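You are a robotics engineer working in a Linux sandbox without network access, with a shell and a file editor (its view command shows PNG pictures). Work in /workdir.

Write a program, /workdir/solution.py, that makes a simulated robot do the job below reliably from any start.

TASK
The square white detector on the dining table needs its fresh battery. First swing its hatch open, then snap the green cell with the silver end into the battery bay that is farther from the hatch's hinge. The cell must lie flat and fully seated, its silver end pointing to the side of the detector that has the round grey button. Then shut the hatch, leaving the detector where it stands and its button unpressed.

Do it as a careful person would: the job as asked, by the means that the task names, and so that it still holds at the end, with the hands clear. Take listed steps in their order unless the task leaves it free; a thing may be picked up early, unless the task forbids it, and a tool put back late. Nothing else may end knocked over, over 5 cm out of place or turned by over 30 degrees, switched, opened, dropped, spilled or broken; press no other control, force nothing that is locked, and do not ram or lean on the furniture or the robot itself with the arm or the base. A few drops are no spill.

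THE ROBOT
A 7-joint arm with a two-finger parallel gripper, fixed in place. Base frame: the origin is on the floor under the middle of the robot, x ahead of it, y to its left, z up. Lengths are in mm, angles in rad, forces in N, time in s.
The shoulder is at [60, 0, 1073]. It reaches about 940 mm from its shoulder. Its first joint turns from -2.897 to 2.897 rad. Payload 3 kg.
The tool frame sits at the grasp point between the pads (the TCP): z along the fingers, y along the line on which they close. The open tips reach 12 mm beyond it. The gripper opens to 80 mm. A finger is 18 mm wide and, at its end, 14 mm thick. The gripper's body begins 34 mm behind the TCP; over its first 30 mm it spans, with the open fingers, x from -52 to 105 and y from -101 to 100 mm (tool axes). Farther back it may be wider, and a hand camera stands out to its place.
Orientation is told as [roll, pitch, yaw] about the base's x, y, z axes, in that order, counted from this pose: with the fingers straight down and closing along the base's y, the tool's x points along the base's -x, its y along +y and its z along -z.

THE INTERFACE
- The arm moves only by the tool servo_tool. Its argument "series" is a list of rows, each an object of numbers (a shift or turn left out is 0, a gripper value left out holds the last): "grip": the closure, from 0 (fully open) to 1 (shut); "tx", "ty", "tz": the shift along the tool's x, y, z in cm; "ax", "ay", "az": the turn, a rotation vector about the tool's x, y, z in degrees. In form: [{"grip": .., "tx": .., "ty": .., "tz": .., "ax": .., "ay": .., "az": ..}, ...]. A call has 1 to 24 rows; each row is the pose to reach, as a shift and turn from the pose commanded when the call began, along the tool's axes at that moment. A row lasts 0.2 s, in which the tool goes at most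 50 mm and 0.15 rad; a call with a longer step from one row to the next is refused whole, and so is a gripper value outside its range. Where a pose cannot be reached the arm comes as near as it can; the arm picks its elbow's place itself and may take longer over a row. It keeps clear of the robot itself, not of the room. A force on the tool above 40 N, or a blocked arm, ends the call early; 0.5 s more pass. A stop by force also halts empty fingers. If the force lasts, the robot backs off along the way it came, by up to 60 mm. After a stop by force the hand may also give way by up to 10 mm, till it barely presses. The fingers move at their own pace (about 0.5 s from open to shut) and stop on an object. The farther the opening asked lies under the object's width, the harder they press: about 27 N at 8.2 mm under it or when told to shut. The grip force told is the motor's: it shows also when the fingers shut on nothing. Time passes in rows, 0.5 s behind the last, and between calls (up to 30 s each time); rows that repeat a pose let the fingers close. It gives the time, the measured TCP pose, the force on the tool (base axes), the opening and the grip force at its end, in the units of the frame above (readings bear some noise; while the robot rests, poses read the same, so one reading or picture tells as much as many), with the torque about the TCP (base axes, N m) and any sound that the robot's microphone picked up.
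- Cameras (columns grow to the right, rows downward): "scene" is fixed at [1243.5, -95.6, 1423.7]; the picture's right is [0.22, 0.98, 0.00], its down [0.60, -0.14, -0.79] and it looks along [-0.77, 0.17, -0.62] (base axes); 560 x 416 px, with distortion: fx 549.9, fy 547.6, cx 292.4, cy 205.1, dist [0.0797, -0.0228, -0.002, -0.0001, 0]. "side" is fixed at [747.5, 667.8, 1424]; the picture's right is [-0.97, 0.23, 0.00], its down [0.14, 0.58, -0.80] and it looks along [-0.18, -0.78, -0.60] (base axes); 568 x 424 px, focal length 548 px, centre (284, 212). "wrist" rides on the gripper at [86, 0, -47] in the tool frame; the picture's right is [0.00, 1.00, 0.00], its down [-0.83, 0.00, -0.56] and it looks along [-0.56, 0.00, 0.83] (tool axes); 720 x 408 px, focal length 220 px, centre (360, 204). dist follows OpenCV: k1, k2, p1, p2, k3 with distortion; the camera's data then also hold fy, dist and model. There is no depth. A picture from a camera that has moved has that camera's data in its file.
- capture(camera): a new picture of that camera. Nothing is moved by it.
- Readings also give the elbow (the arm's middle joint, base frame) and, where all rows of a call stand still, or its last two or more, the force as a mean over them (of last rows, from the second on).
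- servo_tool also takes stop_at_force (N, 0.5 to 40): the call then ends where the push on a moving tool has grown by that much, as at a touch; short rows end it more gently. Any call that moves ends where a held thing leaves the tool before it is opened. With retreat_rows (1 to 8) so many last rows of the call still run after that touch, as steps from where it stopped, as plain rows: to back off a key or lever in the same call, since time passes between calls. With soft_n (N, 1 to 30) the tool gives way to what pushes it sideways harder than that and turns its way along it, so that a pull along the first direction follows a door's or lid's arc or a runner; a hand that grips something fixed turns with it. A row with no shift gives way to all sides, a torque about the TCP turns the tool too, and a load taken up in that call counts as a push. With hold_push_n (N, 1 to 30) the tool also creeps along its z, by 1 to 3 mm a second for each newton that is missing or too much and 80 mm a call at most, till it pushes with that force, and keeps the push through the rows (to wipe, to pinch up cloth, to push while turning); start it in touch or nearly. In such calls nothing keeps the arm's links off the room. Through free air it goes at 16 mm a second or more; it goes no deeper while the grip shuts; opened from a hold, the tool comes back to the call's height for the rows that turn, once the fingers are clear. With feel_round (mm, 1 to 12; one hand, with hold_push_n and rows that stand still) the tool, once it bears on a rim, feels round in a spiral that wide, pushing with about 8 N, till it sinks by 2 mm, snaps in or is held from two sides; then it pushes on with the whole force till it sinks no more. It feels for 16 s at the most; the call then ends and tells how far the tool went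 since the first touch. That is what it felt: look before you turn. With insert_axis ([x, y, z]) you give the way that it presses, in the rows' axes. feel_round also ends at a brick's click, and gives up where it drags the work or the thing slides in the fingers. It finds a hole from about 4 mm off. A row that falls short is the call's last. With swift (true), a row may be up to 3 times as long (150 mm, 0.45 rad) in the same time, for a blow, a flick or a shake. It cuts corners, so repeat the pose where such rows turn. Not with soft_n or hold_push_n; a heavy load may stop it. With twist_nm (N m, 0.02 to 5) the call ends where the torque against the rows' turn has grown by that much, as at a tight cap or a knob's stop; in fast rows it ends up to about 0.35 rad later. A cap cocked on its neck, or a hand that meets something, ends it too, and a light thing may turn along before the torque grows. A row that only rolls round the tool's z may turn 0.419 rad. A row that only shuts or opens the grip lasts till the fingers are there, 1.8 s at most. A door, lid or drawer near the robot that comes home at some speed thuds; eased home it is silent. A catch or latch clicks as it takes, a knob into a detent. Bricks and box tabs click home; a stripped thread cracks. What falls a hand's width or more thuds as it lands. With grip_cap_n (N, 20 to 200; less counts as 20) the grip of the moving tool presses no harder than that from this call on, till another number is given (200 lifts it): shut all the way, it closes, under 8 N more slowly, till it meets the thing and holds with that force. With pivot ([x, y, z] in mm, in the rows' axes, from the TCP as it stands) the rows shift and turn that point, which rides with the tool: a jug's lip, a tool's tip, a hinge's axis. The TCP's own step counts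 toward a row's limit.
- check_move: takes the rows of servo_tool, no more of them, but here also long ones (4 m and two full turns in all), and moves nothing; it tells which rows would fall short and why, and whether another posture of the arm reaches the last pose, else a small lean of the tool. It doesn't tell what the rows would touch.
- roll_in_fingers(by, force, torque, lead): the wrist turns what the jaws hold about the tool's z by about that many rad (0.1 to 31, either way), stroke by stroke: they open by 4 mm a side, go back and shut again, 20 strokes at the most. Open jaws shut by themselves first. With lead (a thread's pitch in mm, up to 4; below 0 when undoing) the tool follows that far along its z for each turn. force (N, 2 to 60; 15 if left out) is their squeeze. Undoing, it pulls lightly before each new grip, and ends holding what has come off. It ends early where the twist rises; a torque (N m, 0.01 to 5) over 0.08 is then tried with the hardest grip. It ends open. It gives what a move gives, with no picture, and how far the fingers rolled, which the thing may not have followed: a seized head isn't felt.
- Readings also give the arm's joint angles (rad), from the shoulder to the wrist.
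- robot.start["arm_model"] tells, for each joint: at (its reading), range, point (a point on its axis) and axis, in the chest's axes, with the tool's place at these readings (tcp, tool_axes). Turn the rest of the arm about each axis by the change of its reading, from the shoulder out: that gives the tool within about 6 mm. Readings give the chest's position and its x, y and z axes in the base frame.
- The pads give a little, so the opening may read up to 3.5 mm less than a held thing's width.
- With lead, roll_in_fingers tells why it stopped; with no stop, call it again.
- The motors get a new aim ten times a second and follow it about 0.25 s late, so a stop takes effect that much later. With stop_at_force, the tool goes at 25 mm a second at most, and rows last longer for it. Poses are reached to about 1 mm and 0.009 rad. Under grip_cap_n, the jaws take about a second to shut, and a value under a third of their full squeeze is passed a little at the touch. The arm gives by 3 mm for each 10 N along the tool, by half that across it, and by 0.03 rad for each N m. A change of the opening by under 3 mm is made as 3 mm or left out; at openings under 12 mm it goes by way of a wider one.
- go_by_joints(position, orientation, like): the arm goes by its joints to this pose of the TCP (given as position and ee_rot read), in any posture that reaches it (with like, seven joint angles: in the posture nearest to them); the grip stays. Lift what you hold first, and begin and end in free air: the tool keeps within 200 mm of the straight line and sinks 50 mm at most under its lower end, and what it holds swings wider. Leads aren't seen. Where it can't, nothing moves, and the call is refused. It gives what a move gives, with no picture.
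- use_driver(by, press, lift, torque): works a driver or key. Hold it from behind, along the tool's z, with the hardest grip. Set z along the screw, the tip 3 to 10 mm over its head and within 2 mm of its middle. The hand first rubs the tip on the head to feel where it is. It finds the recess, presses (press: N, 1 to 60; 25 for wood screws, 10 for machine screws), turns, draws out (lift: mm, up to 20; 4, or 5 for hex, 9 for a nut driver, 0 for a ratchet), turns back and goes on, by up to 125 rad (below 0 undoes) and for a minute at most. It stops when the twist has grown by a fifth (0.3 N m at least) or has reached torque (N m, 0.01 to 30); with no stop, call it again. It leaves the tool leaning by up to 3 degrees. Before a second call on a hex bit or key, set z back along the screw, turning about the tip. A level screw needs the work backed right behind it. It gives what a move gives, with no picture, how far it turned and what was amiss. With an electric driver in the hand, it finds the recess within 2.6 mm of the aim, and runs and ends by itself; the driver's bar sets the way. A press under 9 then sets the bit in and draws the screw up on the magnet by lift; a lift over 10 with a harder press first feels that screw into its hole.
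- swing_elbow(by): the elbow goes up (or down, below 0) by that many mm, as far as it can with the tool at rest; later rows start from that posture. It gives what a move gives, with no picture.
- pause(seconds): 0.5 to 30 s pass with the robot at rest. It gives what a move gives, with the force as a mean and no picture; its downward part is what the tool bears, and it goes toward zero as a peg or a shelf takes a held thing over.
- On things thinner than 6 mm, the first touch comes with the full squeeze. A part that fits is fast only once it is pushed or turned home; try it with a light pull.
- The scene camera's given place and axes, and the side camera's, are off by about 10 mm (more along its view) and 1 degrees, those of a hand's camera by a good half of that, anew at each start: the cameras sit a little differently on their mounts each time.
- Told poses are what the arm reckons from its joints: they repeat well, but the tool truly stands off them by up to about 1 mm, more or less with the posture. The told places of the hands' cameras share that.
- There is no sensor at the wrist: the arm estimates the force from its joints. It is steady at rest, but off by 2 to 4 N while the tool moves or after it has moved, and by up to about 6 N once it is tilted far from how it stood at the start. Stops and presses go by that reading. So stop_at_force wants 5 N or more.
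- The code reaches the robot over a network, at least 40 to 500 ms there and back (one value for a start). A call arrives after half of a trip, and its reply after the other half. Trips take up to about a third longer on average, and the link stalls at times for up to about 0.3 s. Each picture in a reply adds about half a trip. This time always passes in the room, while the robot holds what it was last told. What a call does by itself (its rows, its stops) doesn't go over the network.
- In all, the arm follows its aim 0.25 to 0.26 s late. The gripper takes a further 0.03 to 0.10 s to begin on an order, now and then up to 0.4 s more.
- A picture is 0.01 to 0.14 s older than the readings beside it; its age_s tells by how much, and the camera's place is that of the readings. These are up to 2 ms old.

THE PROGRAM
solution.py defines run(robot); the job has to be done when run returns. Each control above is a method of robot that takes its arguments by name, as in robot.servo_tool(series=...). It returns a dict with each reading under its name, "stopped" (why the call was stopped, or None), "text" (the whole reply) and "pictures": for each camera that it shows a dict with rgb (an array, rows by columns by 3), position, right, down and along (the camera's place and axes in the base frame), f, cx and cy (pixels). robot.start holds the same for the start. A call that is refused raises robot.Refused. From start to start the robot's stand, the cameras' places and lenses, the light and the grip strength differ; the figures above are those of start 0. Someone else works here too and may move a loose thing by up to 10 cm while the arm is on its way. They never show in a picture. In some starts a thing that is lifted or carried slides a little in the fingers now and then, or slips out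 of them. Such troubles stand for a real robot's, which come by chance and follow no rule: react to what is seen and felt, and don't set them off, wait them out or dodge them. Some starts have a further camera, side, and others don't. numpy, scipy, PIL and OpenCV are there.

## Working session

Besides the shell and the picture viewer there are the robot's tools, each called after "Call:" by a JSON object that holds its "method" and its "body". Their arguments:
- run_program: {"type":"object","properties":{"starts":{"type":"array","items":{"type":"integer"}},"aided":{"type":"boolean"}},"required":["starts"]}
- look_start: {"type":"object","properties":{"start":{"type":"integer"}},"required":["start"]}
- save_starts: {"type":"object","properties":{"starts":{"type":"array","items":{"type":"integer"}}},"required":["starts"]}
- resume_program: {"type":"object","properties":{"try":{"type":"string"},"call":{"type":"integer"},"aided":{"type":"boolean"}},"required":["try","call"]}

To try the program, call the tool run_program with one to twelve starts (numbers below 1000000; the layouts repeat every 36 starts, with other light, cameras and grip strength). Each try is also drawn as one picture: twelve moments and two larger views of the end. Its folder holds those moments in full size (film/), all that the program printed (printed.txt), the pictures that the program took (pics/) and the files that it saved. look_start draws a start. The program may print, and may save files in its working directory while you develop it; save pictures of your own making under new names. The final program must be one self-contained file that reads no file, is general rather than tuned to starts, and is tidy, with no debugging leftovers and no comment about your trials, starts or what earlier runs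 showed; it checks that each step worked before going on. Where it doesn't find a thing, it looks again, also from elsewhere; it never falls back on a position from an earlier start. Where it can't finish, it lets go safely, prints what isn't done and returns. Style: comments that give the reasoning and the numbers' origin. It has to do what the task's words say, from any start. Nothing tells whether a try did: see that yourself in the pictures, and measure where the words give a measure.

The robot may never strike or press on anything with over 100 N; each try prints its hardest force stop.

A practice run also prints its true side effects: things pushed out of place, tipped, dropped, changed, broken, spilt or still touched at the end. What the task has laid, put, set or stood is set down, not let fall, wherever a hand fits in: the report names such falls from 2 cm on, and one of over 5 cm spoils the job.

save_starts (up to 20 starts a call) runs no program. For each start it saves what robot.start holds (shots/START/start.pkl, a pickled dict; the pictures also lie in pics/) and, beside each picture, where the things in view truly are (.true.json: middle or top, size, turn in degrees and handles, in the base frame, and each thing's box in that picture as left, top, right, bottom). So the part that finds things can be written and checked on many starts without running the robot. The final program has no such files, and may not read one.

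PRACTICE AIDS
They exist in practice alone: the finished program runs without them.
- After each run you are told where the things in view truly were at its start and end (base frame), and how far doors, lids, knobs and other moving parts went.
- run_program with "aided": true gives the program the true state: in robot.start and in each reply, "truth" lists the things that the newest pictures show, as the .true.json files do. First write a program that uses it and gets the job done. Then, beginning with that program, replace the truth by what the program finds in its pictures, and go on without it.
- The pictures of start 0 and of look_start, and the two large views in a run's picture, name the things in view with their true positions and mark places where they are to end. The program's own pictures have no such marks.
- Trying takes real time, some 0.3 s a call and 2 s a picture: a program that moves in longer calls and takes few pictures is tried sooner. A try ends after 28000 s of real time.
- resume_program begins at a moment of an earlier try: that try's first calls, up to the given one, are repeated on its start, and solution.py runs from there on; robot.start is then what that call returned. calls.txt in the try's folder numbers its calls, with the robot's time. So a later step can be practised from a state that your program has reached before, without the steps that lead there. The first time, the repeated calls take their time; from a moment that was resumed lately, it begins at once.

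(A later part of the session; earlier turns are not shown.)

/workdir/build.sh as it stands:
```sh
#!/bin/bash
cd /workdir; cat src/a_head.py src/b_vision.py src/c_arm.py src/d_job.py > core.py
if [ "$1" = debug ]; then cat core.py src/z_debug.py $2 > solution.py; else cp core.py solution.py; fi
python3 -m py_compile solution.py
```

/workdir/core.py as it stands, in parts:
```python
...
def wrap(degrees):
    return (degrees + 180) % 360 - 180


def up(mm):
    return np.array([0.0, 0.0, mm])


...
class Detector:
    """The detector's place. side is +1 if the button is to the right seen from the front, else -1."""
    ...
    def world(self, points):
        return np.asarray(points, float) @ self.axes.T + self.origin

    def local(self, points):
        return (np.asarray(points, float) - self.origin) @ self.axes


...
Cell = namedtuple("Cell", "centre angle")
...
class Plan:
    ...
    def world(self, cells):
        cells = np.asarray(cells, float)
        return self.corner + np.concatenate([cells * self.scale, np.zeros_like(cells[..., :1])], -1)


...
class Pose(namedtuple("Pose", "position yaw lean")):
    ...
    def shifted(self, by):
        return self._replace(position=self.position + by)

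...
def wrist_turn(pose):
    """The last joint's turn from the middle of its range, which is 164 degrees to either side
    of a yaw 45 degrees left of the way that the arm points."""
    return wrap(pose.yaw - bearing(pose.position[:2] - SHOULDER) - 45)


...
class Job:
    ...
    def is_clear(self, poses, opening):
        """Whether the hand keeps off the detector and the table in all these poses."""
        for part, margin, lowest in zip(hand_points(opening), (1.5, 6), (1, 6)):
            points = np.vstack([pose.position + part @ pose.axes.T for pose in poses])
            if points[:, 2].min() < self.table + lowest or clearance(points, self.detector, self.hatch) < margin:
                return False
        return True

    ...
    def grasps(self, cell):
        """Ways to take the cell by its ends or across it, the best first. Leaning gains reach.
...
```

```bash
cd /workdir && cat src/d_job.py
```

```text
# ---------------------------------------------------------------------------------- the job

SAFE_HEIGHT = 145       # over the table: the fingers and a held cell pass over the open hatch (112)
OPEN_ENOUGH = 100       # from this angle on, the hatch is out of the hand's way
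END_OPENING = 66        # 8 mm of room at either end of the cell
SEATED = FLOOR + 2 * CELL_RADIUS                    # the height of a seated cell's top

# width is what the fingers will hold and cell how it will lie in them; ready means that it can go
# into the bay as it is held.
Grasp = namedtuple("Grasp", "pose opening width cell ready")


class Job:
    def __init__(self, robot):
        self.robot, self.arm = robot, Arm(robot)
        self.mount = self.table_outline = self.detector = None
        self.hatch = 0.0
        self.trail = []     # while the cell is held: the poses since it was taken

    @property
    def table(self):
        return self.detector.origin[2]

    @property
    def front_yaw(self):
        """The hand closes along the hinge, with its camera in front, away from the hatch."""
        return self.detector.yaw + 90

    def tips_at(self, point):
        """The upright hand with its fingertips at this point of the detector's frame."""
        return Pose(self.detector.world(point) + up(TIP), self.front_yaw, 0)

    def view(self):
        return View(self.arm.picture(), self.mount)

    def rise(self, z):
        if self.arm.pose.position[2] < z - 5:
            self.arm.move(self.arm.pose.at_height(z))

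    def travel(self, pose):
        """Up, over and down, so that nothing is swept on the way."""
        level = self.table + SAFE_HEIGHT
        self.rise(level)
        if pose.position[2] < level:
            self.arm.move(pose.at_height(level))
        self.arm.move(pose)

    def is_clear(self, poses, opening):
        """Whether the hand keeps off the detector and the table in all these poses."""
        for part, margin, lowest in zip(hand_points(opening), (1.5, 6), (1, 6)):
            points = np.vstack([pose.position + part @ pose.axes.T for pose in poses])
            if points[:, 2].min() < self.table + lowest or clearance(points, self.detector, self.hatch) < margin:
                return False
        return True

    # ------------------------------------------------------------------ the detector

    def rough_places(self):
        """Where the detector may be: by the first pictures, then by looks round from high up."""
        found = [box for camera, picture in self.robot.start["pictures"].items() if camera != "wrist"
                 for box in white_boxes(View(picture), USUAL_TABLE)]
        yield from (place for score, place in sorted(found, key=lambda box: -box[0]) if score > 0.8)
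        for angle in (0, 40, -40, 80, -80):
            yield np.r_[SHOULDER, USUAL_TABLE] + 550 * heading(angle)

    def find_detector(self):
        """Finds the detector, calibrating the hand camera on the table round it."""
        high = 420      # the hand passes over things up to a third of a metre tall
        for place in self.rough_places():
            facing = bearing(place[:2] - SHOULDER)
            pose = looking_at(np.r_[place[:2], USUAL_TABLE], high, facing)
            self.rise(pose.position[2])
            if not self.arm.reaches([pose]):
                continue
            self.arm.move(pose)
            pictures = [self.arm.picture()]
            boxes = white_boxes(View(pictures[0]), USUAL_TABLE, FINGER_ROW)
            if not boxes or boxes[0][0] < 0.85:
                continue
            middle = np.r_[boxes[0][1][:2], USUAL_TABLE]
            self.arm.move(looking_at(middle, high, facing))
            # Turning the hand tells the camera's place across the tool, leaning it the place along it.
            for height, yaw, lean in ((240, 0, 0), (240, 85, 0), (270, 85, 30), (240, 170, 0), (270, 170, 30)):
                self.arm.move(looking_at(middle, height, facing + yaw, lean))
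                pictures.append(self.arm.picture())
            try:
                table, self.mount, self.table_outline = calibrate(pictures, middle)
            except Trouble as trouble:
                print(f"Looking further: {trouble}.")
                continue
            for picture in reversed(pictures):
                self.detector = fit_detector(View(picture, self.mount), middle, table, SHUT_MARKS)
                if self.detector:
                    return self.inspect()
        raise Trouble("the detector was not found")

    def refit(self, view, marks):
        found = fit_detector(view, self.detector.origin, self.table, marks, [self.detector.side])
        self.detector = found or self.detector
        return found is not None

    def inspect(self):
        """Measures the hatch's angle from above, then the detector's place from close by."""
        # From over the hinge the hatch's angle shows best; from the front, a displaced detector.
        for v in (50, -60, 50):
            before = self.detector.origin
            self.travel(camera_at(self.detector.world([0, v, 300]), self.front_yaw, 18))
            view = self.view()
            marks = next((marks for marks in (OPEN_MARKS, SHUT_MARKS) if self.refit(view, marks)), None)
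            self.hatch = min(hatch_angle(view, self.detector), HATCH_STOP)
            if v > 0 and marks and np.linalg.norm(self.detector.origin - before) < 15:
                break
        self.check_place(view)
        if marks is OPEN_MARKS:
            self.refit(self.look_into_bay(), marks)
        elif marks is SHUT_MARKS and self.hatch < 10:
            # From right above the seam, its depth does not shift it in the picture.
            self.hatch = 0.0
            self.arm.move(camera_at(self.detector.world([0, SEAM_V, 190]), self.front_yaw, 15))
            self.refit(self.view(), marks)

    def look_into_bay(self):
        """A view that is steep enough to see the front bay behind the strip."""
        self.travel(camera_at(self.detector.world([0, -40, SAFE_HEIGHT - CAMERA[2]]), self.front_yaw, 0))
        return self.view()

    def check_place(self, view):
        if has_moved(view, self.detector, self.hatch):
            raise Trouble("the detector is not where it was")

    def press(self, point):
        """Presses with shut fingertips on a point of the detector; returns the height felt there."""
        pose = self.tips_at(point)
        self.arm.open_to(0)
        self.travel(pose.shifted(up(14)))
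        self.check_place(self.view())
        # The arm gives by 3 mm for 10 N, so it has to aim well below the surface.
        if not self.arm.feel(pose.shifted(up(-18)), SNAP_FORCE, step=1.45):
            raise Trouble("the fingertips met nothing to press")
        felt = self.arm.pose.position[2] - TIP - self.table
        self.arm.move(self.arm.pose.shifted(up(15)), step=3)
        return felt

    # ------------------------------------------------------------------ the hatch

    def fin_pose(self, angle, slant, lift=0.0):
        """The pads on the fin's ends, the hand slanted to the front from the hatch's normal.
        16.5 mm over the hatch, the fingertips' corners clear it at any slant."""
        return Pose(self.detector.world(swung([0, FIN_V, TOP + 16.5 + lift], angle)), self.front_yaw, angle - slant)

    def swing_hatch(self, goal):
        """Turns the hand with the hatch, so that the loose detector is not dragged. Gripping anew
        at 50 degrees keeps the hand between 20 degrees to the front and 40 to the back."""
        stops = [self.hatch] + [50.0] * ((self.hatch - 50) * (goal - 50) < 0) + [goal]
        for start, end in zip(stops, stops[1:]):
            slant = 10 if start + end < 100 else 70
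            grip = self.fin_pose(start, slant)
            if start == self.hatch:
                self.arm.open_to(FIN_WIDTH + 16)
                self.travel(grip.shifted(-40 * grip.axes[:, 2]))
                if start < 20:      # farther open, the hand's camera looks past it
                    self.check_place(self.view())
                self.arm.move(grip.shifted(-18 * grip.axes[:, 2]), exact=True)
                if self.arm.feel(grip):
                    raise Trouble("the fingers met something on the way to the fin")
            else:
                self.arm.move(self.fin_pose(start, slant, lift=3))
            self.arm.move(grip, exact=True)
            self.arm.open_to(0)
            if not self.arm.holds(FIN_WIDTH):
                raise Trouble("the fingers missed the fin")
            # The last degrees before the hatch is shut go by feel, to ease it home.
            arc = np.linspace(start, max(end, 4), math.ceil(abs(end - start) / 4) + 1)[1:]
            stopped = self.arm.follow([self.fin_pose(angle, slant) for angle in arc])
            if stopped or not self.arm.holds(FIN_WIDTH):
                raise Trouble(f"the hatch did not follow: {stopped or 'its fin slipped'}")
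            if end == 0:
                self.arm.follow([self.fin_pose(angle, slant) for angle in np.arange(3.7, -3, -0.3)],
                                stop_at_force=TOUCH_FORCE)
            self.arm.open_to(FIN_WIDTH + 12)
        self.arm.move(self.arm.pose.shifted(-35 * self.arm.axes[:, 2]), step=15)

    def open_hatch(self):
        if self.hatch < OPEN_ENOUGH:
            self.swing_hatch(HATCH_STOP - 2)
            self.inspect()
        if self.hatch < OPEN_ENOUGH:
            raise Trouble(f"the hatch is only {self.hatch:.0f} degrees open")

    def shut_hatch(self):
        if self.hatch > 0:
            self.swing_hatch(0)
            self.inspect()
        if self.hatch > 0 or self.press([0, FIN_V, FIN_TOP]) > FIN_TOP + 3:
            raise Trouble("the hatch is not shut")

    # ------------------------------------------------------------------ taking the cell

    def is_by_detector(self, point, distance):
        return clearance(point[None], self.detector, self.hatch) < distance

    def is_inside(self, point):
        """Whether a cell with its middle here lies on the detector's floor."""
        u, _, w = self.detector.local(point)
        return abs(u) < BASE[1][0] and w > FLOOR

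    def level(self, point):
        """The point at the height of a cell that lies flat there."""
        return np.r_[point[:2], self.table + CELL_RADIUS + FLOOR * self.is_inside(point)]

    def is_leaning(self, point):
        """A cell that has slipped may lean on the detector's edge, with its middle 18 mm up or more."""
        return point[2] - self.table > 13 and self.is_by_detector(point, 35) and not self.is_inside(point)

    def find_cell(self):
        """Looks from over and round the detector until two pictures agree on where the cell is."""
        middle = self.detector.world([0, 0, FLOOR / 2])
        facing = bearing(middle[:2] - SHOULDER)
        earlier = []
        for far, yaw in ((-50, self.front_yaw), (100, self.front_yaw), (170, facing + 170), (50, facing + 170),
                         (-170, facing), (-50, facing)):
            pose = looking_at(middle + far * heading(facing), 300, yaw, 10)
            if not self.arm.reaches([pose]):
                continue
            self.travel(pose)
            view = self.view()
            rays = [(view.position, green - view.position) for green, _ in green_patches(view, middle, 450)]
            for point, gap in itertools.starmap(crossing, itertools.product(rays, earlier)):
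                if gap < 4 and -8 < point[2] - self.table < FIN_TOP:
                    # The rays give the height to a few mm, what the cell lies on gives it exactly.
                    point = point if self.is_leaning(point) else self.level(point)
                    # If it slipped at the detector, it was being carried silver end to the button.
                    cells = find_cells(view, point, 45, bearing(self.detector.axes[:, 0]))
                    if cells:
                        return cells[0]
            earlier += rays
        raise Trouble("the cell is not to be seen")

    def grasps(self, cell):
        """Ways to take the cell by its ends or across it, the best first. Leaning gains reach.
        Leaning, gripping high or off the middle and skewing the hand gain room by the detector."""
        cell = cell._replace(centre=self.level(cell.centre))    # a leaning cell is taken by its low part
        ready_yaw = cell.angle + 90 * self.detector.side        # turned to front_yaw, silver points along u
        by_ends = [(0, 0, 0, 0), (0, 0, 0, 3.5), (0, 5, 0, 0), (0, -5, 0, 0), (0, 0, 10, 0), (0, 0, -10, 0)]
        ways = by_ends + list(itertools.product([90], (0, 17, -17), (0, 15, -15, 30, -30), [0]))
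        rated = []
        for (across, aside, skew, high), lean, flip in itertools.product(ways, (0, 15, -15, -20, 30, 40), (0, 180)):
            # The fingertips end 3 mm past the cell's axis, so that the cell hangs out below them
            # and is between the contacts when they land on these; leaning, a corner is the limit.
            sine, cosine = abs(math.sin(math.radians(lean))), math.cos(math.radians(lean))
            past_axis = min(3.0, (CELL_RADIUS - 1.5 - PAD_HALF_WIDTH * sine) / cosine)
            yaw = ready_yaw + across + flip
            pose = Pose(cell.centre + aside * heading(yaw), yaw + skew, lean)
            if across:      # the closing pads turn the cell square to them
                held = Cell(pose.position - aside * heading(pose.yaw), cell.angle + skew)
                opening, width = 36 if skew else 26, 2 * CELL_RADIUS
            else:
                held, opening, width = cell, END_OPENING, CELL_LENGTH
            ready = not (across or flip or skew or aside) and past_axis > 2
            grasp = Grasp(pose.shifted((past_axis - high - TIP) * pose.axes[:, 2]), opening, width, held, ready)
            awkwardness = abs(lean) + 2 * abs(skew) + abs(aside) * (2 if across else 6) + 6 * high
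            rated.append(((not ready, awkwardness), grasp))
        return [grasp for _, grasp in sorted(rated, key=lambda pair: pair[0])]

    def is_usable(self, grasp):
        way = [grasp.pose.shifted(up(height)) for height in (SAFE_HEIGHT, 90, 60, 40, 20, 10, 0)]
        return (self.is_clear(way[-1:], grasp.width) and self.is_clear(way, grasp.opening)
                and self.arm.reaches([way[0], way[-1]]))

    def pick(self, cell):
        """Takes the cell, looking again on the way down, as it may be moved or roll meanwhile."""
        for _ in range(7):
            grasp = next(filter(self.is_usable, self.grasps(cell)), None)
            if grasp is None:
                on_table = not (self.is_inside(cell.centre) or self.is_leaning(cell.centre))
                if not (self.hatch and on_table and self.is_by_detector(cell.centre, 70)):
                    raise Trouble("there is no way to take the cell where it lies")
                self.shut_hatch()       # it is in the hand's way
                continue
            self.arm.open_to(grasp.opening)
            over = grasp.pose.shifted(up(50))
            if np.linalg.norm(self.arm.pose.position - over.position) > 12 or angle_between(self.arm.pose, over) > 10:
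                self.travel(over)
            self.arm.move(over, exact=True)
            seen = find_cells(self.view(), cell.centre, 130, cell.angle)
            before, cell = cell, seen[0] if seen else self.find_cell()
            shift, spin = (1.5, 2) if grasp.width == CELL_LENGTH else (3, 10)     # across, the pads set it right
            if np.linalg.norm(cell.centre - before.centre) < shift and abs(wrap(cell.angle - before.angle)) < spin:
                break
        else:
            raise Trouble("the cell does not lie still")
        if not seen:
            self.travel(over)
        self.arm.move(grasp.pose.shifted(up(16)), exact=True)
        if self.arm.feel(grasp.pose):
            raise Trouble("the fingers met something on the way to the cell")
        self.arm.move(grasp.pose, exact=True)
        self.arm.open_to(0)
        if not self.arm.holds(grasp.width):
            raise Trouble("the fingers missed the cell")
        self.trail = [grasp.pose]
        return grasp

    def way_to(self, goal, grasp):
        """A way for the held cell to a pose that is clear from above. It stays as low as it can,
        so that a slip does no harm, and turns wide of the detector before it goes over it."""
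        start = self.arm.pose
        axis = grasp.cell.centre + np.outer([-18, 0, 18], heading(grasp.cell.angle))
        load = (axis - grasp.pose.position) @ grasp.pose.axes
        low = max(start.position[2] + 15, goal.position[2])
        for z, wide in itertools.product((low, low + 25, low + 50), (0, 50)):
            ends = [start.at_height(z), goal.at_height(z)]
            detour = [end.shifted(wide * heading(bearing(end.position - self.detector.origin))) for end in ends]
            way = [ends[0], *detour, ends[1]] if wide else ends
            poses = [pose for a, b in zip(way, way[1:]) for pose in line(a, b, 10)]
            carried = np.vstack([pose.position + load @ pose.axes.T for pose in poses])
            if (clearance(carried, self.detector, self.hatch) > CELL_RADIUS - 1
                    and self.is_clear(poses, grasp.width) and self.arm.reaches(way)):
                return way + [goal]
        return [start.at_height(self.table + SAFE_HEIGHT), goal.at_height(self.table + SAFE_HEIGHT), goal]

    def carry(self, poses, grasp):
        """Carries the cell through the poses, checking that it stays in the fingers."""
        for pose in poses:
            if np.linalg.norm(pose.position - self.arm.pose.position) > 2 or angle_between(pose, self.arm.pose) > 2:
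                self.arm.move(pose, step=20)
                self.trail.append(pose)
            if not self.arm.holds(grasp.width):
                raise Trouble("the cell slipped out of the fingers")

    def set_down(self, pose, opening):
        """Lowers the cell from just above this pose until it bears on something, and lets go."""
        self.arm.feel(pose.shifted(up(-4)), step=1.5)
        self.arm.open_to(opening)
        self.trail = []
        self.arm.move(pose.shifted(up(40)), step=10)

    def lay_aside(self, grasp):
        """Lays the cell beside the detector, well within the table, where it can be taken upright."""
        places = [place for place in self.detector.world(grid((-170, -135, 135, 170), (-60, -25, 10), [CELL_RADIUS]))
                  if cv2.pointPolygonTest(self.table_outline, place[:2], True) > 30]
        places.sort(key=lambda place: np.linalg.norm(place - grasp.cell.centre))
        for place, angle in itertools.product(places, (90, -90, 0, 180)):
            laid = Cell(place, self.detector.yaw + angle)
            spin = laid.angle - grasp.cell.angle
            pose = Pose(place + turn([0, 0, 1], spin) @ (grasp.pose.position - grasp.cell.centre),
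                        grasp.pose.yaw + spin, grasp.pose.lean)
            if self.is_usable(grasp._replace(pose=pose)) and self.is_usable(self.grasps(laid)[0]):
                self.carry(self.way_to(pose.shifted(up(12)), grasp), grasp)
                self.set_down(pose, grasp.opening)
                return laid
        raise Trouble("there is no room to turn the cell")

    def take_cell(self):
        """Takes the cell ready for the bay, laying it aside first if it cannot be taken so at once."""
        cell = self.find_cell()
        for _ in range(3):
            grasp = self.pick(cell)
            if grasp.ready and self.hatch >= OPEN_ENOUGH:
                return grasp
            cell = self.lay_aside(grasp)
            self.open_hatch()
        raise Trouble("the cell does not stay as it is laid")

    # ------------------------------------------------------------------ seating the cell

    def put_in_bay(self, grasp):
        """Brings the cell in low along the flat lane, where it can be taken again should it slip,
        then over the rail; lands the fingertips on the contacts and lets go."""
        landed = self.tips_at([0, FRONT_BAY_V, CONTACT_TOP])
        height = FLOOR + 13     # the cell hangs out by 3.5 mm and may slide down by some 5 more
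        if self.is_inside(grasp.cell.centre):
            self.carry([self.arm.pose.shifted(up(12))], grasp)
        else:
            side = math.copysign(1, self.detector.local(grasp.cell.centre)[0])
            self.carry(self.way_to(self.tips_at([side * 115, LANE_V, height]), grasp), grasp)
            self.check_place(self.view())
        self.carry([self.tips_at([0, LANE_V, height + 3]), landed.shifted(up(8))], grasp)
        self.arm.move(landed.shifted(up(8)), exact=True)
        self.check_place(self.view())
        self.set_down(landed, CELL_LENGTH + 9)

    def cell_in_bay(self):
        """The cell's middle in the detector's frame, if it lies along the front bay."""
        view = self.look_into_bay()
        self.refit(view, OPEN_MARKS)
        for green, axis in green_patches(view, self.detector.world([0, FRONT_BAY_V, FLOOR + CELL_RADIUS]), 60):
            # Silver hardly shows on white, but with it towards the button the green lies off the
            # other way. The bay leaves 2 mm of play to all sides, which is also 5 degrees of turn.
            u, v, _ = self.detector.local(green) + [GREEN_OFFSET, 0, 0]
            if abs(u) < 16 and abs(v - FRONT_BAY_V) < 5 and abs(axis @ self.detector.axes[:, 1]) < 0.17:
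                return u, v
        return None

    def centre_cell(self):
        """Closing just above the contacts, the fingers push in an end that rests on one of them."""
        self.arm.open_to(80)
        self.travel(self.tips_at([0, FRONT_BAY_V, CONTACT_TOP + 25]))
        self.arm.feel(self.tips_at([0, FRONT_BAY_V, CONTACT_TOP + 2.5]))
        self.arm.open_to(CELL_LENGTH + 2)

    def seat_cell(self):
        self.open_hatch()
        middle = self.cell_in_bay()
        if middle is None:
            self.put_in_bay(self.take_cell())
            middle = self.cell_in_bay()
        if middle is None:
            raise Trouble("the cell does not lie in the bay")
        # With an end on a contact, its top would be some 8 mm too high under the fingertips.
        if self.press([*middle, SEATED]) > SEATED + 3.5:
            self.centre_cell()
            raise Trouble("the cell did not lie flat")
        middle = self.cell_in_bay()
        if middle is None or abs(middle[0]) > 4.5:
            raise Trouble("the cell is not rightly seated")

    # ------------------------------------------------------------------ the whole

    def let_go(self):
        """Frees the hand. A cell that is still held first goes back to where it was taken."""
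        if self.trail and self.arm.opening > CELL_RADIUS:
            taken = self.trail[0]
            for pose in self.trail[:0:-1] + [taken.shifted(up(12))]:
                self.arm.move(pose, step=20)
            self.set_down(taken, self.arm.opening + 12)
        else:
            self.arm.open_to(min(80, self.arm.opening + 12))
        self.trail = []
        self.rise(self.table + SAFE_HEIGHT)

    def attempt(self, step, tries):
        """After a trouble, the hand is freed, the detector is measured anew and the step begun again."""
        for count in range(tries):
            try:
                if count and self.detector:
                    self.inspect()
                return step()
            except (Trouble, self.robot.Refused) as trouble:
                print(f"Trouble: {trouble}.")
                if self.detector:
                    self.let_go()
        raise Trouble("too many tries")


def run(robot):
    job = Job(robot)
    steps = [("finding the detector", job.find_detector, 2), ("opening the hatch", job.open_hatch, 4),
             ("seating the cell", job.seat_cell, 8), ("shutting the hatch", job.shut_hatch, 4)]
    for done, (_, step, tries) in enumerate(steps):
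        try:
            job.attempt(step, tries)
        except (Trouble, robot.Refused):
            print("Not done: " + ", ".join(name for name, _, _ in steps[done:]) + ".")
            return
    job.rise(job.table + 220)
    print("Done: the cell is seated in the front bay and the hatch is shut.")
```

```bash
cd /workdir && cat src/b_vision.py src/c_arm.py; cat src/y_drop.py; cat t5.py
```

```text
# ---------------------------------------------------------------------------------- seeing

class View:
    """A picture with its camera. mount corrects the camera's told place: shift, rotation vector."""

    def __init__(self, picture, mount=np.zeros(6)):
        self.rgb = picture["rgb"]
        told = np.column_stack([picture["right"], picture["down"], picture["along"]])
        self.position = np.asarray(picture["position"], float) + told @ mount[:3]
        self.axes = told @ Rotation.from_rotvec(mount[3:]).as_matrix()
        self.focal = np.array([picture["f"], picture.get("fy", picture["f"])])
        self.centre = np.array([picture["cx"], picture["cy"]]) - 0.5    # pixels count from their middles
        self.radial = picture.get("dist", (0, 0))[:2]                   # the other terms are under a pixel

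    def project(self, points):
        """Pixels of base-frame points; points outside the lens's field land far off the picture."""
        q = (np.asarray(points, float) - self.position) @ self.axes
        xy = q[..., :2] / np.maximum(q[..., 2:], 1e-3)
        r2 = np.minimum((xy ** 2).sum(-1, keepdims=True), 1.0)
        pixels = xy * (1 + self.radial[0] * r2 + self.radial[1] * r2 ** 2) * self.focal + self.centre
        return np.clip(pixels, -1e4, 1e4)

    def rays(self, pixels):
        """Directions through pixels of the hand camera, which has no distortion."""
        xy = (pixels - self.centre) / self.focal
        return np.column_stack([xy, np.ones(len(xy))]) @ self.axes.T

    def on_plane(self, pixels, z):
        rays = self.rays(pixels)
        return self.position + rays * (z - self.position[2]) / rays[:, 2:]

    def sample(self, image, points):
        pixels = self.project(points)
        return map_coordinates(image, [pixels[..., 1], pixels[..., 0]], order=1, mode="nearest")


class Plan:
    """A view redrawn as a map of the level plane through `middle`, at `scale` mm a pixel."""

    def __init__(self, view, middle, reach, scale, last_row=math.inf):
        self.corner, self.scale = np.asarray(middle, float) - [reach, reach, 0], scale
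        steps = np.arange(int(2 * reach / scale))
        source = view.project(self.world(np.stack(np.meshgrid(steps, steps), -1))).astype(np.float32)
        rows, columns = view.rgb.shape[:2]
        self.seen = ((source > 1) & (source < [columns - 2, min(rows - 2, last_row)])).all(-1)
        self.rgb = cv2.remap(view.rgb, source, None, cv2.INTER_CUBIC, borderMode=cv2.BORDER_REPLICATE)

    def world(self, cells):
        cells = np.asarray(cells, float)
        return self.corner + np.concatenate([cells * self.scale, np.zeros_like(cells[..., :1])], -1)


FINGER_ROW = 240    # the fingers show below this row of the hand camera's picture


def whiteness(rgb):
    """1 on white or grey, 0 on the strongly coloured wood, whatever the brightness."""
    rgb = rgb.astype(np.float32)
    most, least = rgb.max(-1), rgb.min(-1)
    return np.clip((0.42 - (most - least) / (most + 1)) / 0.17, 0, 1) * np.clip((most - 35) / 25, 0, 1)


def greenness(rgb):
    """The cell's blue-green has far less red than green and blue; the table's paint has not."""
    red, green, blue = np.moveaxis(rgb.astype(np.float32), -1, 0)
    return (np.minimum(green, blue) - red) / (np.maximum(green, blue) + 15)


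def white_boxes(view, table, last_row=math.inf):
    """(score, place) of detector-sized white patches amid colour within the arm's reach, best first."""
    scale = 5
    plan = Plan(view, [450, 0, table + 0.7 * TOP], 900, scale, last_row)
    seen = plan.seen.astype(np.float32)
    white = whiteness(plan.rgb) * seen
    radius = np.hypot(*np.meshgrid(*[np.arange(-26, 27) * scale] * 2))

    def mean(region):
        kernel = region.astype(np.float32) / region.sum()
        share = cv2.filter2D(seen, -1, kernel)
        return np.where(share > 0.5, cv2.filter2D(white, -1, kernel) / (share + 1e-6), np.nan)

    # A disc that fits into the detector, and a ring that clears its corners and visible sides.
    score = np.nan_to_num(mean(radius < 60) - mean((radius > 95) & (radius < 125)))
    found = []
    while score.max() > 0.5:
        row, column = np.unravel_index(score.argmax(), score.shape)
        place = plan.world([column, row])
        if 250 < np.linalg.norm(place[:2] - SHOULDER) < 850:
            found.append((float(score.max()), place))
        cv2.circle(score, (int(column), int(row)), 120 // scale, 0, -1)
    return found


def calibrate(pictures, middle):
    """The table's height and the hand camera's mount, so that the grain agrees in all pictures,
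    and the outline of the points at which it was matched: so far the table is known to reach."""
    sift, features = cv2.SIFT_create(3500, contrastThreshold=0.012), []
    for picture in pictures:
        # Maps of any level plane show the table undistorted, so its grain matches from all sides.
        view = View(picture)
        plan = Plan(view, middle, 260, 0.7, FINGER_ROW)
        mask = cv2.erode(plan.seen.astype(np.uint8), np.ones((15, 15), np.uint8))
        keys, descriptors = sift.detectAndCompute(cv2.cvtColor(plan.rgb, cv2.COLOR_RGB2GRAY), mask)
        if len(keys) < 20:
            raise Trouble("the table shows too little grain to calibrate the hand camera")
        cells = np.array([key.pt for key in keys])
        features.append((cells, view.project(plan.world(cells)), descriptors))

    pairs = []
    for i, j in itertools.combinations(range(len(pictures)), 2):
        nearest = cv2.BFMatcher().knnMatch(features[i][2], features[j][2], k=2)
        matches = [(m.queryIdx, m.trainIdx) for m, n in nearest if m.distance < 0.75 * n.distance]
        if len(matches) >= 20:
            a, b = np.array(matches).T
            flat = cv2.findHomography(features[i][0][a], features[j][0][b], cv2.RANSAC, 1.5)[1].ravel() > 0
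            if flat.sum() >= 20:    # what is not in the table's plane drops out here
                pairs.append((i, j, features[i][1][a[flat]], features[j][1][b[flat]]))
    if len({k for pair in pairs for k in pair[:2]}) < len(pictures):
        raise Trouble("the pictures of the table do not match")

    def gaps(x):
        views = [View(picture, x[1:]) for picture in pictures]
        return np.concatenate([(views[i].on_plane(a, x[0]) - views[j].on_plane(b, x[0]))[:, :2].ravel()
                               for i, j, a, b in pairs])

    x = least_squares(gaps, np.r_[middle[2], np.zeros(6)], loss="soft_l1", f_scale=0.4,
                      x_scale=[1, 1, 1, 1, 0.005, 0.005, 0.005]).x
    # The mount is off by some 6 mm; several times that means a false solution.
    if np.median(np.abs(gaps(x))) > 1.0 or np.linalg.norm(x[1:4]) > 30:
        raise Trouble("the hand camera's calibration is not consistent")
    matched = np.vstack([View(pictures[i], x[1:]).on_plane(a, x[0]) for i, _, a, _ in pairs])
    return x[0], x[1:], cv2.convexHull(np.float32(matched[:, :2]))


def ring(centre, radius):
    return np.array([centre + radius * heading(angle) for angle in range(0, 360, 30)])


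def stripe(half_length, v, w, half_width):
    """A dark line along u as a mark. Its middle counts most, so that a fit centres on it."""
    def lines(offsets):
        return np.array([grid(np.linspace(-half_length, half_length, 25), [v + offset], [w]) for offset in offsets])
    return lines(half_width * np.array([-1.2, -0.6, -0.3, 0, 0.3, 0.6, 1.2])), lines([-4.5, 4.5])


# Dark marks on the white case, each as (rows of points on it, rows of points beside it).
LAMP_MARK = (np.array([ring(LAMP, k * LAMP_RADIUS) for k in (0.45, 0.85)]), np.array([ring(LAMP, 1.3 * LAMP_RADIUS)]))
SHUT_MARKS = [LAMP_MARK, stripe(48, SEAM_V, TOP - 2, 1.0)]
OPEN_MARKS = [LAMP_MARK] + [stripe(24, bay + offset, (FLOOR + RAIL_TOP) / 2, 1.5)
                            for bay in (FRONT_BAY_V, REAR_BAY_V) for offset in (-RAIL_V, RAIL_V)]


def find_lamps(view, near, reach):
    """The middles of lamp-sized dark spots on white within reach of `near`, at its height."""
    plan = Plan(view, near, reach, reach / 250)
    shade, white = plan.rgb.astype(np.float32).mean(-1), whiteness(view.rgb)
    around = cv2.morphologyEx(shade, cv2.MORPH_CLOSE, np.ones([int(7 / plan.scale) * 2 + 1] * 2, np.uint8))
    _, _, stats, centres = cv2.connectedComponentsWithStats(((shade < 0.55 * around) & plan.seen).astype(np.uint8))
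    return [plan.world(centre) for (_, _, width, height, area), centre in zip(stats, centres)
            if 0.5 < area * plan.scale ** 2 / (math.pi * LAMP_RADIUS ** 2) < 1.8
            and max(width, height) * plan.scale < 13
            and view.sample(white, ring(plan.world(centre), 2 * LAMP_RADIUS)).mean() > 0.7]


def fit_detector(view, near, table, marks, sides=(1, -1)):
    """The detector's place from the given marks, the lamp first, or None if they do not show."""
    grey = cv2.GaussianBlur(view.rgb.astype(np.float32).mean(-1), (0, 0), 0.6)

    def contrasts(detector):
        # A line is compared with its darker side, so that the case's edge cannot pass for one.
        return np.array([1 - view.sample(grey, detector.world(dark)).mean()
                         / (view.sample(grey, detector.world(light)).min(0).mean() + 1) for dark, light in marks])

    def merit(detector):
        # The lamp fixes the place and counts as much as all lines, which fix the direction.
        lamp, *lines = contrasts(detector)
        return lamp + np.mean(lines)

    guesses = []
    for lamp in find_lamps(view, [near[0], near[1], table + LAMP[2]], 170):
        for side, yaw in itertools.product(sides, np.arange(-180, 180, 1.5)):
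            x, y, _ = lamp - Detector(0, 0, 0, yaw, side).world(LAMP)
            guesses.append(Detector(x, y, table, yaw, side))
    if not guesses:
        return None
    best = max(guesses, key=merit)
    start = np.array([*best.origin[:2], best.yaw])
    x, y, yaw = minimize(lambda p: -merit(Detector(p[0], p[1], table, p[2], best.side)), start, method="Nelder-Mead",
                         options=dict(initial_simplex=start + np.eye(4, 3), xatol=0.02, fatol=1e-4)).x
    best = Detector(x, y, table, yaw, best.side)
    lamp, *lines = contrasts(best)
    return best if lamp > 0.35 and np.median(lines) > 0.12 else None


def covers(view, detector, guesses):
    """For each (hatch angle, shift), the white less the coloured pixels in the model's outline."""
    vote = 2 * whiteness(view.rgb)[:FINGER_ROW] - 1
    scores = []
    for hatch, shift in guesses:
        mask = np.zeros(vote.shape, np.uint8)
        for box, angle in ((BASE, 0), (STRIP, 0), (HATCH, hatch), (FIN, hatch)):
            pixels = view.project(detector.world(swung(grid(*zip(*box)), angle) + shift))
            cv2.fillConvexPoly(mask, cv2.convexHull(np.int32(pixels * 16)), 1, shift=4)
        scores.append(vote[mask > 0].sum())
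    return np.array(scores)


def hatch_angle(view, detector):
    angles = np.arange(0, HATCH_STOP + 8)
    return float(angles[covers(view, detector, [(angle, 0) for angle in angles]).argmax()])


def has_moved(view, detector, hatch):
    """Whether the outline clearly fits better somewhere else."""
    shifts = [np.zeros(3)] + [far * heading(angle) for far in (12, 36) for angle in range(0, 360, 45)]
    here, *elsewhere = covers(view, detector, [(hatch, shift) for shift in shifts])
    return max(elsewhere) > 1.1 * here or here < 0


def green_patches(view, near, reach):
    """(middle, axis) of each patch like the cell's green part within reach of `near`, taking the
    axis to lie at that height; the nearest first."""
    plan = Plan(view, near, reach, max(0.3, reach / 500))
    green = (greenness(plan.rgb) > 0.2) & plan.seen
    patches = []
    for outline in cv2.findContours(green.astype(np.uint8), cv2.RETR_EXTERNAL, cv2.CHAIN_APPROX_NONE)[0]:
        if not 250 < cv2.contourArea(outline) * plan.scale ** 2 < 1100:     # 38 by 13 mm, wider from aslant
            continue
        patch = np.zeros(green.shape, np.uint8)
        cv2.drawContours(patch, [outline], 0, 1, -1)
        points = plan.world(np.argwhere(patch)[:, ::-1])
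        spread, directions = np.linalg.eigh(np.cov(points[:, :2].T))
        width, length = np.sqrt(12 * spread)        # the sides of a rectangle with this spread
        if 9 < width < 23 and 29 < length < 52:
            patches.append((points.mean(0), np.r_[directions[:, 1], 0]))
    return sorted(patches, key=lambda patch: np.linalg.norm(patch[0] - near))


def find_cells(view, near, reach, likely):
    """The green patches as cells. The silver end shows against wood, but not against the white
    case; there it is taken to be the end that points more along the bearing `likely`."""
    white, beyond = whiteness(view.rgb), GREEN_LENGTH / 2 + np.arange(3.0, 10.0)
    cells = []
    for middle, axis in green_patches(view, near, reach):
        ahead, behind = (view.sample(white, middle + np.outer(sign * beyond, axis)).mean() for sign in (1, -1))
        axis = axis * math.copysign(1, ahead - behind if abs(ahead - behind) > 0.3 else axis @ heading(likely))
        cells.append(Cell(middle + axis * GREEN_OFFSET, bearing(axis)))
    return cells


def crossing(first, second):
    """Where two rays, each (origin, direction), come closest, and how close."""
    (p, a), (q, b) = first, second
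    s, t = np.linalg.lstsq(np.column_stack([a, -b]), q - p, rcond=None)[0]
    return (p + s * a + q + t * b) / 2, np.linalg.norm(p + s * a - q - t * b)


# ---------------------------------------------------------------------------------- moving

class Pose(namedtuple("Pose", "position yaw lean")):
    """A pose with the closing line level. The camera looks along the bearing yaw; lean tips the
    fingers about the closing line towards the camera's side, which raises the camera."""

    @property
    def axes(self):
        return turn([0, 0, 1], self.yaw) @ np.diag([-1.0, 1.0, -1.0]) @ turn([0, 1, 0], self.lean)

    def shifted(self, by):
        return self._replace(position=self.position + by)

    def at_height(self, z):
        return self.shifted(up(z - self.position[2]))


def camera_at(place, yaw, lean):
    pose = Pose(np.asarray(place, float), yaw, lean)
    return pose.shifted(-pose.axes @ CAMERA)


def looking_at(target, height, yaw, lean=0):
    """The camera this high over the target, with the target amid the part of the picture that is
    free of the fingers; on an upright hand that part is centred 17 degrees ahead of straight down."""
    return camera_at(target + up(height) - heading(yaw) * height * math.tan(math.radians(17 - lean)), yaw, lean)


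def angle_between(a, b):
    return math.hypot(wrap(a.yaw - b.yaw), a.lean - b.lean)


def wrist_turn(pose):
    """The last joint's turn from the middle of its range, which is 164 degrees to either side
    of a yaw 45 degrees left of the way that the arm points."""
    return wrap(pose.yaw - bearing(pose.position[:2] - SHOULDER) - 45)


def line(start, end, step, turn_step=7):
    """Poses from start to end, turning the way round that keeps off the last joint's stops.
    A row may turn by 8.6 degrees at the most."""
    start, end = (pose._replace(yaw=bearing(pose.position[:2] - SHOULDER) + 45 + wrist_turn(pose))
                  for pose in (start, end))
    angle = math.hypot(end.yaw - start.yaw, end.lean - start.lean)
    count = math.ceil(max(np.linalg.norm(end.position - start.position) / step, angle / turn_step, 1))
    return [Pose(*(a + (b - a) * i / count for a, b in zip(start, end))) for i in range(1, count + 1)]


class Arm:
    def __init__(self, robot):
        self.robot = robot
        self.read(robot.start)

    def read(self, reply):
        self.opening = reply["opening"]
        self.axes = Rotation.from_euler("xyz", reply["ee_rot"]).as_matrix() @ np.diag([-1.0, 1.0, -1.0])
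        yaw = bearing(self.axes[:, 1]) - 90
        lean = math.degrees(math.atan2(-self.axes[:, 2] @ heading(yaw), -self.axes[2, 2]))
        self.pose = Pose(np.array(reply["position"], float), yaw, lean)

    def rows(self, poses):
        rows = []
        for pose in poses:
            shift = (pose.position - self.pose.position) @ self.axes / 10
            spin = Rotation.from_matrix(self.axes.T @ pose.axes).as_rotvec(degrees=True)
            rows.append(dict(zip(("tx", "ty", "tz", "ax", "ay", "az"), map(float, (*shift, *spin)))))
        return rows

    def follow(self, poses, **options):
        """Runs through the poses and returns why the arm stopped early, or None."""
        for first in range(0, len(poses), 23):      # 24 rows a call; the last repeats, to come to rest
            rows = self.rows(poses[first:first + 23])
            reply = self.robot.servo_tool(series=rows + rows[-1:], **options)
            self.read(reply)
            if reply["stopped"]:
                return reply["stopped"]
        return None

    def move(self, pose, step=30, exact=False):
        """A move through free air. Rows count from the commanded pose but are worked out from the
        measured one, so a second go takes out what the first has left."""
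        for _ in range(3):
            stopped = self.follow(line(self.pose, pose, step))
            if stopped:
                raise Trouble(f"a move was stopped: {stopped}")
            if np.linalg.norm(self.pose.position - pose.position) < (0.7 if exact else 4):
                return
        if np.linalg.norm(self.pose.position - pose.position) > 4:
            raise Trouble("the arm does not reach a pose")

    def feel(self, pose, force=TOUCH_FORCE, step=4):
        """Goes slowly towards the pose; True if it met something on the way."""
        return self.follow(line(self.pose, pose, step), stop_at_force=force) is not None

    def reaches(self, poses):
        """Whether the arm can go through these poses, the way that `move` would take."""
        way = [pose for start, end in zip([self.pose] + poses, poses) for pose in line(start, end, math.inf, 90)]
        return (all(abs(wrist_turn(pose)) < 155 for pose in poses)
                and "would fall short" not in self.robot.check_move(series=self.rows(way))["text"])

    def open_to(self, opening):
        self.read(self.robot.servo_tool(series=[{"grip": 1 - opening / 80}] * 2, grip_cap_n=GRIP_FORCE))

    def holds(self, width):
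        return -4 < self.opening - width < 2.5      # the pads give by up to 3.5 mm

    def picture(self, camera="wrist"):
        return self.robot.capture(camera=camera)["pictures"][camera]


# ---------------------------------------------------------------------------------- keeping clear

def hand_points(opening):
    """Points through the fingers, which thicken towards the hand, its body and its camera."""
    fingers = np.vstack([grid(np.linspace(-1, 1, 5) * PAD_HALF_WIDTH,
                              sign * (opening / 2 + np.linspace(0, 14 + 0.3 * (TIP - z), 5)), [z])
                         for z in np.linspace(-34, TIP, 13) for sign in (1, -1)])
    body = grid(np.linspace(-52, 35, 13), np.linspace(-101, 101, 27), [-34, -50, -70, -100])
    camera = grid(np.linspace(35, 105, 11), np.linspace(-25, 25, 7), [-34, -50, -70])
    return fingers, np.vstack([body, camera])


def clearance(points, detector, hatch):
    """The least distance from base-frame points to the detector with its hatch at this angle."""
    fixed = detector.local(points)
    moving = swung(fixed, -hatch)
    boxes = [(fixed, box) for box in (BASE, STRIP, BUTTON)] + [(moving, box) for box in (HATCH, FIN)]
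    for bay in (FRONT_BAY_V, REAR_BAY_V):
        boxes.append((fixed, ((-29, bay - 11.5, FLOOR), (29, bay + 11.5, RAIL_TOP))))
        boxes += [(fixed, ((u - 1.5, bay - 6, FLOOR), (u + 1.5, bay + 6, CONTACT_TOP))) for u in (-28.5, 28.5)]
    return min(np.linalg.norm(np.maximum(0, np.maximum(low - p, p - high)), axis=1).min() for p, (low, high) in boxes)



# development only: let the cell go once at a random point of the way in, to practise the recovery
def inject(P):
    import os
    rng = np.random.default_rng(int.from_bytes(os.urandom(4), 'little'))
    real = Job.put_in_bay; done = []
    def put(self, grasp):
        if done: return real(self, grasp)
        done.append(1)
        kind = rng.choice(['lane', 'edge', 'rail', 'perch'], p=[.15, .45, .2, .2])
        self.carry(self.way_to(self.tips_at([115, LANE_V, 38]), grasp), grasp)
        if kind == 'lane': way = [[rng.uniform(0, 52), LANE_V, 40]]
        if kind == 'edge': way = [[rng.uniform(54, 78), LANE_V, 39]]
        if kind == 'rail': way = [[0, LANE_V, 41], [0, rng.uniform(1, 6), 43]]
        if kind == 'perch': way = [[0, LANE_V, 41], [0, FRONT_BAY_V, 46], [rng.choice([-1, 1]) * rng.uniform(5, 12), FRONT_BAY_V, 44]]
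        self.carry([self.tips_at(p) for p in way], grasp)
        P('INJECT', kind, np.round(way[-1], 1)); print('INJECT', kind, np.round(way[-1], 1))
        self.arm.open_to(62); self.trail = []
        raise Trouble('injected')
    Job.put_in_bay = put
import numpy as np,itertools,math,sys,time
from core import *
det=Detector(620,200,770,0,1)
def gr(cell,rich):
    opts=[(0,l,f,a,0) for l in (0,15,-15,30,-20,40) for f in (0,180) for a in (0,6,-6)]
    if rich:
        opts+=[(0,l,f,0,s) for l in (0,15,-15,30,-20,40) for f in (0,180) for s in (10,-10)]
        opts+=[(90,l,f,a,s) for l in (0,15,-20,30,40) for f in (0,180) for a in (0,17,-17) for s in (0,15,-15,30,-30)]
    else: opts+=[(90,l,f,a,0) for l in (0,15,-15,30,40) for f in (0,180) for a in (0,4,-4)]
    for across,lean,flip,aside,skew in opts:
        s,c=abs(math.sin(math.radians(lean))),math.cos(math.radians(lean)); past=min(3,(5-9*s)/c)
        p=Pose(cell.centre+aside*heading(cell.angle+90+across+flip),cell.angle+90+across+flip+skew,lean)
        yield p.shifted(-(TIP-past)*p.axes[:,2]),(36 if skew else 26) if across else 66
H={o:hand_points(o) for o in (26,36,66)}
def clear(p,o,h):
    for part,m,low in list(zip(H[o],(1.5,6),(1,6)))[::-1]:
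        q=p.position+part@p.axes.T
        if q[:,2].min()<770+low: return False
        q=q[(np.abs(q[:,:2]-det.origin[:2])<[70,140]).all(1)]
        if len(q) and clearance(np.vstack([q+up(z) for z in (0,20,40)]),det,h)<m: return False
    return True
for ang in (0,25,-25,50,-50,90):
    print('angle',ang,' u from touching +0,5,10,20,30,45 ; o=old r=rich s=rich+shut X=none')
    ext=25*abs(math.cos(math.radians(ang)))+6.5*abs(math.sin(math.radians(ang)))
    for v in (-60,-30,-10,20,50,80):
        row=''
        for gap in (0.5,5,10,20,30,45):
            c=Cell(det.world([55+ext+gap,v,6.5]),ang)
            row+='o' if any(clear(p,o,110) for p,o in gr(c,0)) else 'r' if any(clear(p,o,110) for p,o in gr(c,1)) else 's' if any(clear(p,o,0) for p,o in gr(c,1)) else 'X'
        print(f'{v}:{row}',end='  ')
    print()
```

```bash
cd /workdir && ./build.sh && ls runs | tail -15 && cat summ.sh && cat > t6.py <<'EOF'
import numpy as np
from core import *
class R:
    start=dict(opening=80,ee_rot=[0,0,0],position=[400,0,1000])
j=Job(R()); j.detector=Detector(670,0,770,-90,1); j.hatch=108
for u,v,ang in ((76,8,-2.5),(72,8,0),(68,13,5),(65,13,-10),(76,13,20),(74,13,-20)):
    c=Cell(j.detector.world([u,v,20]),j.detector.yaw+ang)
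    out=[]
    for g in j.grasps(c):
        way=[g.pose.shifted(up(h)) for h in (145,90,60,40,20,10,0)]
        if j.is_clear(way[-1:],g.width) and j.is_clear(way,g.opening):
            out.append((round(wrap(g.pose.yaw-j.detector.yaw)),g.pose.lean,g.opening,np.round(j.detector.local(g.pose.position)).tolist(),round(wrist_turn(g.pose))))
    print(u,v,ang,len(out),out[:6])
EOF
python3 t6.py
```

```text
012_start13
012_start2
012_start3
012_start6
012_start8
013_start0
013_start1
013_start10
013_start12
013_start14
013_start2
013_start3
013_start5
013_start6
013_start8
#!/bin/bash
# summ.sh run-prefix [lines]
for d in $(ls -d runs/$1_start* | sort -V); do echo "== $d"; sed -n '/INJECT/,$p' $d/log.txt | grep -E "^(INJECT|find_cell |pick|lay_aside|put_in_bay|!!|centre|press|swing)" | sed 's/ hatch [-0-9N].*//; s/stopped in.*/LEFT/' | cut -c1-140 | head -${2:-8}; done
76 8 -2.5 15 [(-2, 30, 26, [82.0, 8.0, 17.0], -130), (-2, 40, 26, [85.0, 8.0, 17.0], -130), (-2, 15, 26, [96.0, 7.0, 16.0], -129), (178, -20, 26, [97.0, 7.0, 16.0], 51), (-18, 30, 36, [82.0, 6.0, 17.0], -145), (-2, 30, 26, [99.0, 7.0, 17.0], -128)]
72 8 0 12 [(0, 30, 26, [78.0, 8.0, 17.0], -128), (0, 40, 26, [81.0, 8.0, 17.0], -128), (0, 15, 26, [92.0, 8.0, 16.0], -127), (0, 30, 26, [95.0, 8.0, 17.0], -126), (-15, 40, 36, [80.0, 6.0, 17.0], -143), (0, 40, 26, [98.0, 8.0, 17.0], -126)]
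68 13 5 9 [(5, 40, 26, [77.0, 14.0, 17.0], -123), (5, 30, 26, [91.0, 15.0, 17.0], -122), (5, 40, 26, [94.0, 15.0, 17.0], -121), (-10, 15, 36, [87.0, 14.0, 16.0], -137), (170, -20, 36, [88.0, 14.0, 16.0], 43), (-10, 30, 36, [91.0, 13.0, 17.0], -137)]
65 13 -10 5 [(-10, 30, 26, [88.0, 9.0, 17.0], -137), (-10, 40, 26, [90.0, 9.0, 17.0], -137), (5, 30, 36, [88.0, 11.0, 17.0], -122), (5, 40, 36, [90.0, 11.0, 17.0], -122), (-25, 40, 36, [90.0, 6.0, 17.0], -152)]
76 13 20 12 [(5, 40, 36, [85.0, 14.0, 17.0], -122), (20, 40, 26, [100.0, 22.0, 17.0], -106), (5, 15, 36, [94.0, 19.0, 16.0], -121), (-10, 30, 36, [82.0, 12.0, 17.0], -138), (5, 30, 36, [98.0, 19.0, 17.0], -121), (-10, 40, 36, [85.0, 11.0, 17.0], -137)]
74 13 -20 13 [(-20, 40, 26, [82.0, 10.0, 17.0], -147), (160, -20, 26, [93.0, 6.0, 16.0], 34), (-5, 30, 36, [80.0, 12.0, 17.0], -133), (-20, 30, 26, [96.0, 5.0, 17.0], -146), (-5, 40, 36, [83.0, 12.0, 17.0], -132), (-20, 40, 26, [98.0, 4.0, 17.0], -146)]
```

```bash
cd /workdir && ls runs/ | grep 013; for d in runs/013*12*; do echo $d; tail -25 $d/log.txt | cut -c1-220; cat $d/printed.txt | tail -12; done
```

```text
013_start0
013_start1
013_start10
013_start12
013_start14
013_start2
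013_start3
013_start5
013_start6
013_start8
runs/013_start12
fit_detector Det([669.05 194.57 794.9 ], -1.10, 1) | cell ([745.0, 213.0, 790.0], -1.0, 34) hatch 110.0 bay ([669.0, 195.0, 795.0], 0.0)
hatch_angle 111.00 | cell ([745.0, 213.0, 790.0], -1.0, 34) hatch 110.0 bay ([669.0, 195.0, 795.0], 0.0)
has_moved False | cell ([745.0, 213.0, 790.0], -1.0, 34) hatch 110.0 bay ([669.0, 195.0, 795.0], 0.0)
       184 290.0 5 [669.3, 249.7, 915.5] [0.002, 0.0, 1.55] F [0.0, -0.4, -0.4] op 38.2  
        185 capture | cell ([745.0, 213.0, 790.0], -1.0, 34) hatch 110.0 bay ([669.0, 195.0, 795.0], 0.0)
fit_detector Det([669.64 194.24 794.9 ], -1.60, 1) | cell ([745.0, 213.0, 790.0], -1.0, 34) hatch 110.0 bay ([669.0, 195.0, 795.0], 0.0)
       186 291.8 2 [671.5, 249.4, 914.4] [0.002, 0.0, 1.55] F [-0.6, 0.1, -0.3] op 38.2  
        187 capture | cell ([745.0, 213.0, 790.0], -1.0, 34) hatch 110.0 bay ([669.0, 195.0, 795.0], 0.0)
fit_detector Det([669.56 194.13 794.9 ], -1.41, 1) | cell ([745.0, 213.0, 790.0], -1.0, 34) hatch 110.0 bay ([669.0, 195.0, 795.0], 0.0)
cell_in_bay None | cell ([745.0, 213.0, 790.0], -1.0, 34) hatch 110.0 bay ([669.0, 195.0, 795.0], 0.0)
       188 294.4 5 [622.9, 228.3, 1021.4] [0.0, 0.173, 1.545] F [-0.4, 0.0, 0.1] op 38.2  
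        189 capture | cell ([745.0, 213.0, 790.0], -1.0, 34) hatch 110.0 bay ([669.0, 195.0, 795.0], 0.0)
       190 297.3 7 [766.2, 273.6, 1021.0] [0.002, 0.173, 1.545] F [0.8, 0.5, -1.1] op 38.2  
        191 capture | cell ([745.0, 213.0, 790.0], -1.0, 34) hatch 110.0 bay ([669.0, 195.0, 795.0], 0.0)
find_cells [Cell([745.3 212.7 793.3], -3.1)] | cell ([745.0, 213.0, 790.0], -1.0, 34) hatch 110.0 bay ([669.0, 195.0, 795.0], 0.0)
find_cell Cell([745.3 212.7 793.3], -3.1) | cell ([745.0, 213.0, 790.0], -1.0, 34) hatch 110.0 bay ([669.0, 195.0, 795.0], 0.0)
       192 299.8 2 [766.2, 273.8, 1021.5] [0.002, 0.173, 1.545] F [0.3, 0.6, -0.9] op 26.2  
       193 303.5 15 [765.2, 211.5, 914.8] [0.0, 0.26, -0.056] F [-1.0, 0.4, -1.7] op 26.2  
       194 305.1 4 [764.3, 211.6, 835.9] [0.0, 0.26, -0.054] F [-0.1, -0.1, 0.4] op 26.2  
       195 306.2 2 [764.3, 211.5, 836.0] [-0.002, 0.26, -0.054] F [-0.3, -0.1, 0.5] op 26.2  
        196 capture | cell ([745.0, 213.0, 790.0], -1.0, 34) hatch 110.0 bay ([669.0, 195.0, 795.0], 0.0)
find_cells [Cell([732.3 212.7 793.3], 179.7)] | cell ([745.0, 213.0, 790.0], -1.0, 34) hatch 110.0 bay ([669.0, 195.0, 795.0], 0.0)
!! pick Trouble('there is no way to take the cell where it lies')
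       197 309.6 2 [764.8, 211.6, 835.5] [-0.009, 0.265, -0.056] F [-1.1, -0.4, 0.0] op 38.2  
       198 311.2 4 [764.7, 211.3, 915.3] [0.003, 0.265, -0.052] F [0.5, -0.1, -0.6] op 38.2  
INJECT edge [72.2 13.  39. ]
Trouble: injected.
Trouble: there is no way to take the cell where it lies.
Trouble: there is no way to take the cell where it lies.
Trouble: there is no way to take the cell where it lies.
Trouble: there is no way to take the cell where it lies.
Trouble: there is no way to take the cell where it lies.
Trouble: there is no way to take the cell where it lies.
Trouble: there is no way to take the cell where it lies.
Not done: seating the cell, shutting the hatch.
```

```bash
cd /workdir && cat pv.py; ls runs/013_start12/pics | tail -5; python3 - <<'EOF'
import glob,cv2
f=sorted(glob.glob('/workdir/runs/013_start12/pics/*wrist.png'))[-1]
im=cv2.imread(f); cv2.imwrite('/workdir/v/s.png',cv2.resize(im[100:400,200:520],None,fx=3,fy=3,interpolation=cv2.INTER_CUBIC)); print(f)
EOF
```

```text
import sys,glob,cv2,numpy as np,json,os
def pics(run): return sorted(glob.glob(f'runs/{run}/pics/*_wrist.png'),key=lambda f:int(os.path.basename(f).split('_')[0]))
def pic(f):
    p=json.load(open(f[:-4]+'.json')); p['rgb']=cv2.imread(f)[...,::-1].copy(); return p
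if __name__=='__main__':
    # usage: pv.py scale crop|- run:i,j ...
    sc=float(sys.argv[1]); crop=None if sys.argv[2]=='-' else [int(x) for x in sys.argv[2].split(',')]; ims=[]
    for a in sys.argv[3:]:
        run,idx=a.split(':'); F=pics(run)
        for i in idx.split(','):
            im=cv2.imread(F[int(i)])
            if crop: im=im[crop[1]:crop[3],crop[0]:crop[2]]
            im=cv2.resize(im,None,fx=sc,fy=sc,interpolation=cv2.INTER_CUBIC if sc>1 else cv2.INTER_AREA); cv2.putText(im,f'{run}:{i}',(3,18),0,.5,(255,0,255),2); ims.append(im)
    k=max(1,min(len(ims),1500//ims[0].shape[1]))
    while len(ims)%k: ims.append(ims[0]*0)
    cv2.imwrite('v/s.png',np.vstack([np.hstack(ims[i:i+k]) for i in range(0,len(ims),k)]))
292_wrist.png
295_wrist.json
295_wrist.png
303_wrist.json
303_wrist.png
/workdir/runs/013_start12/pics/303_wrist.png
```

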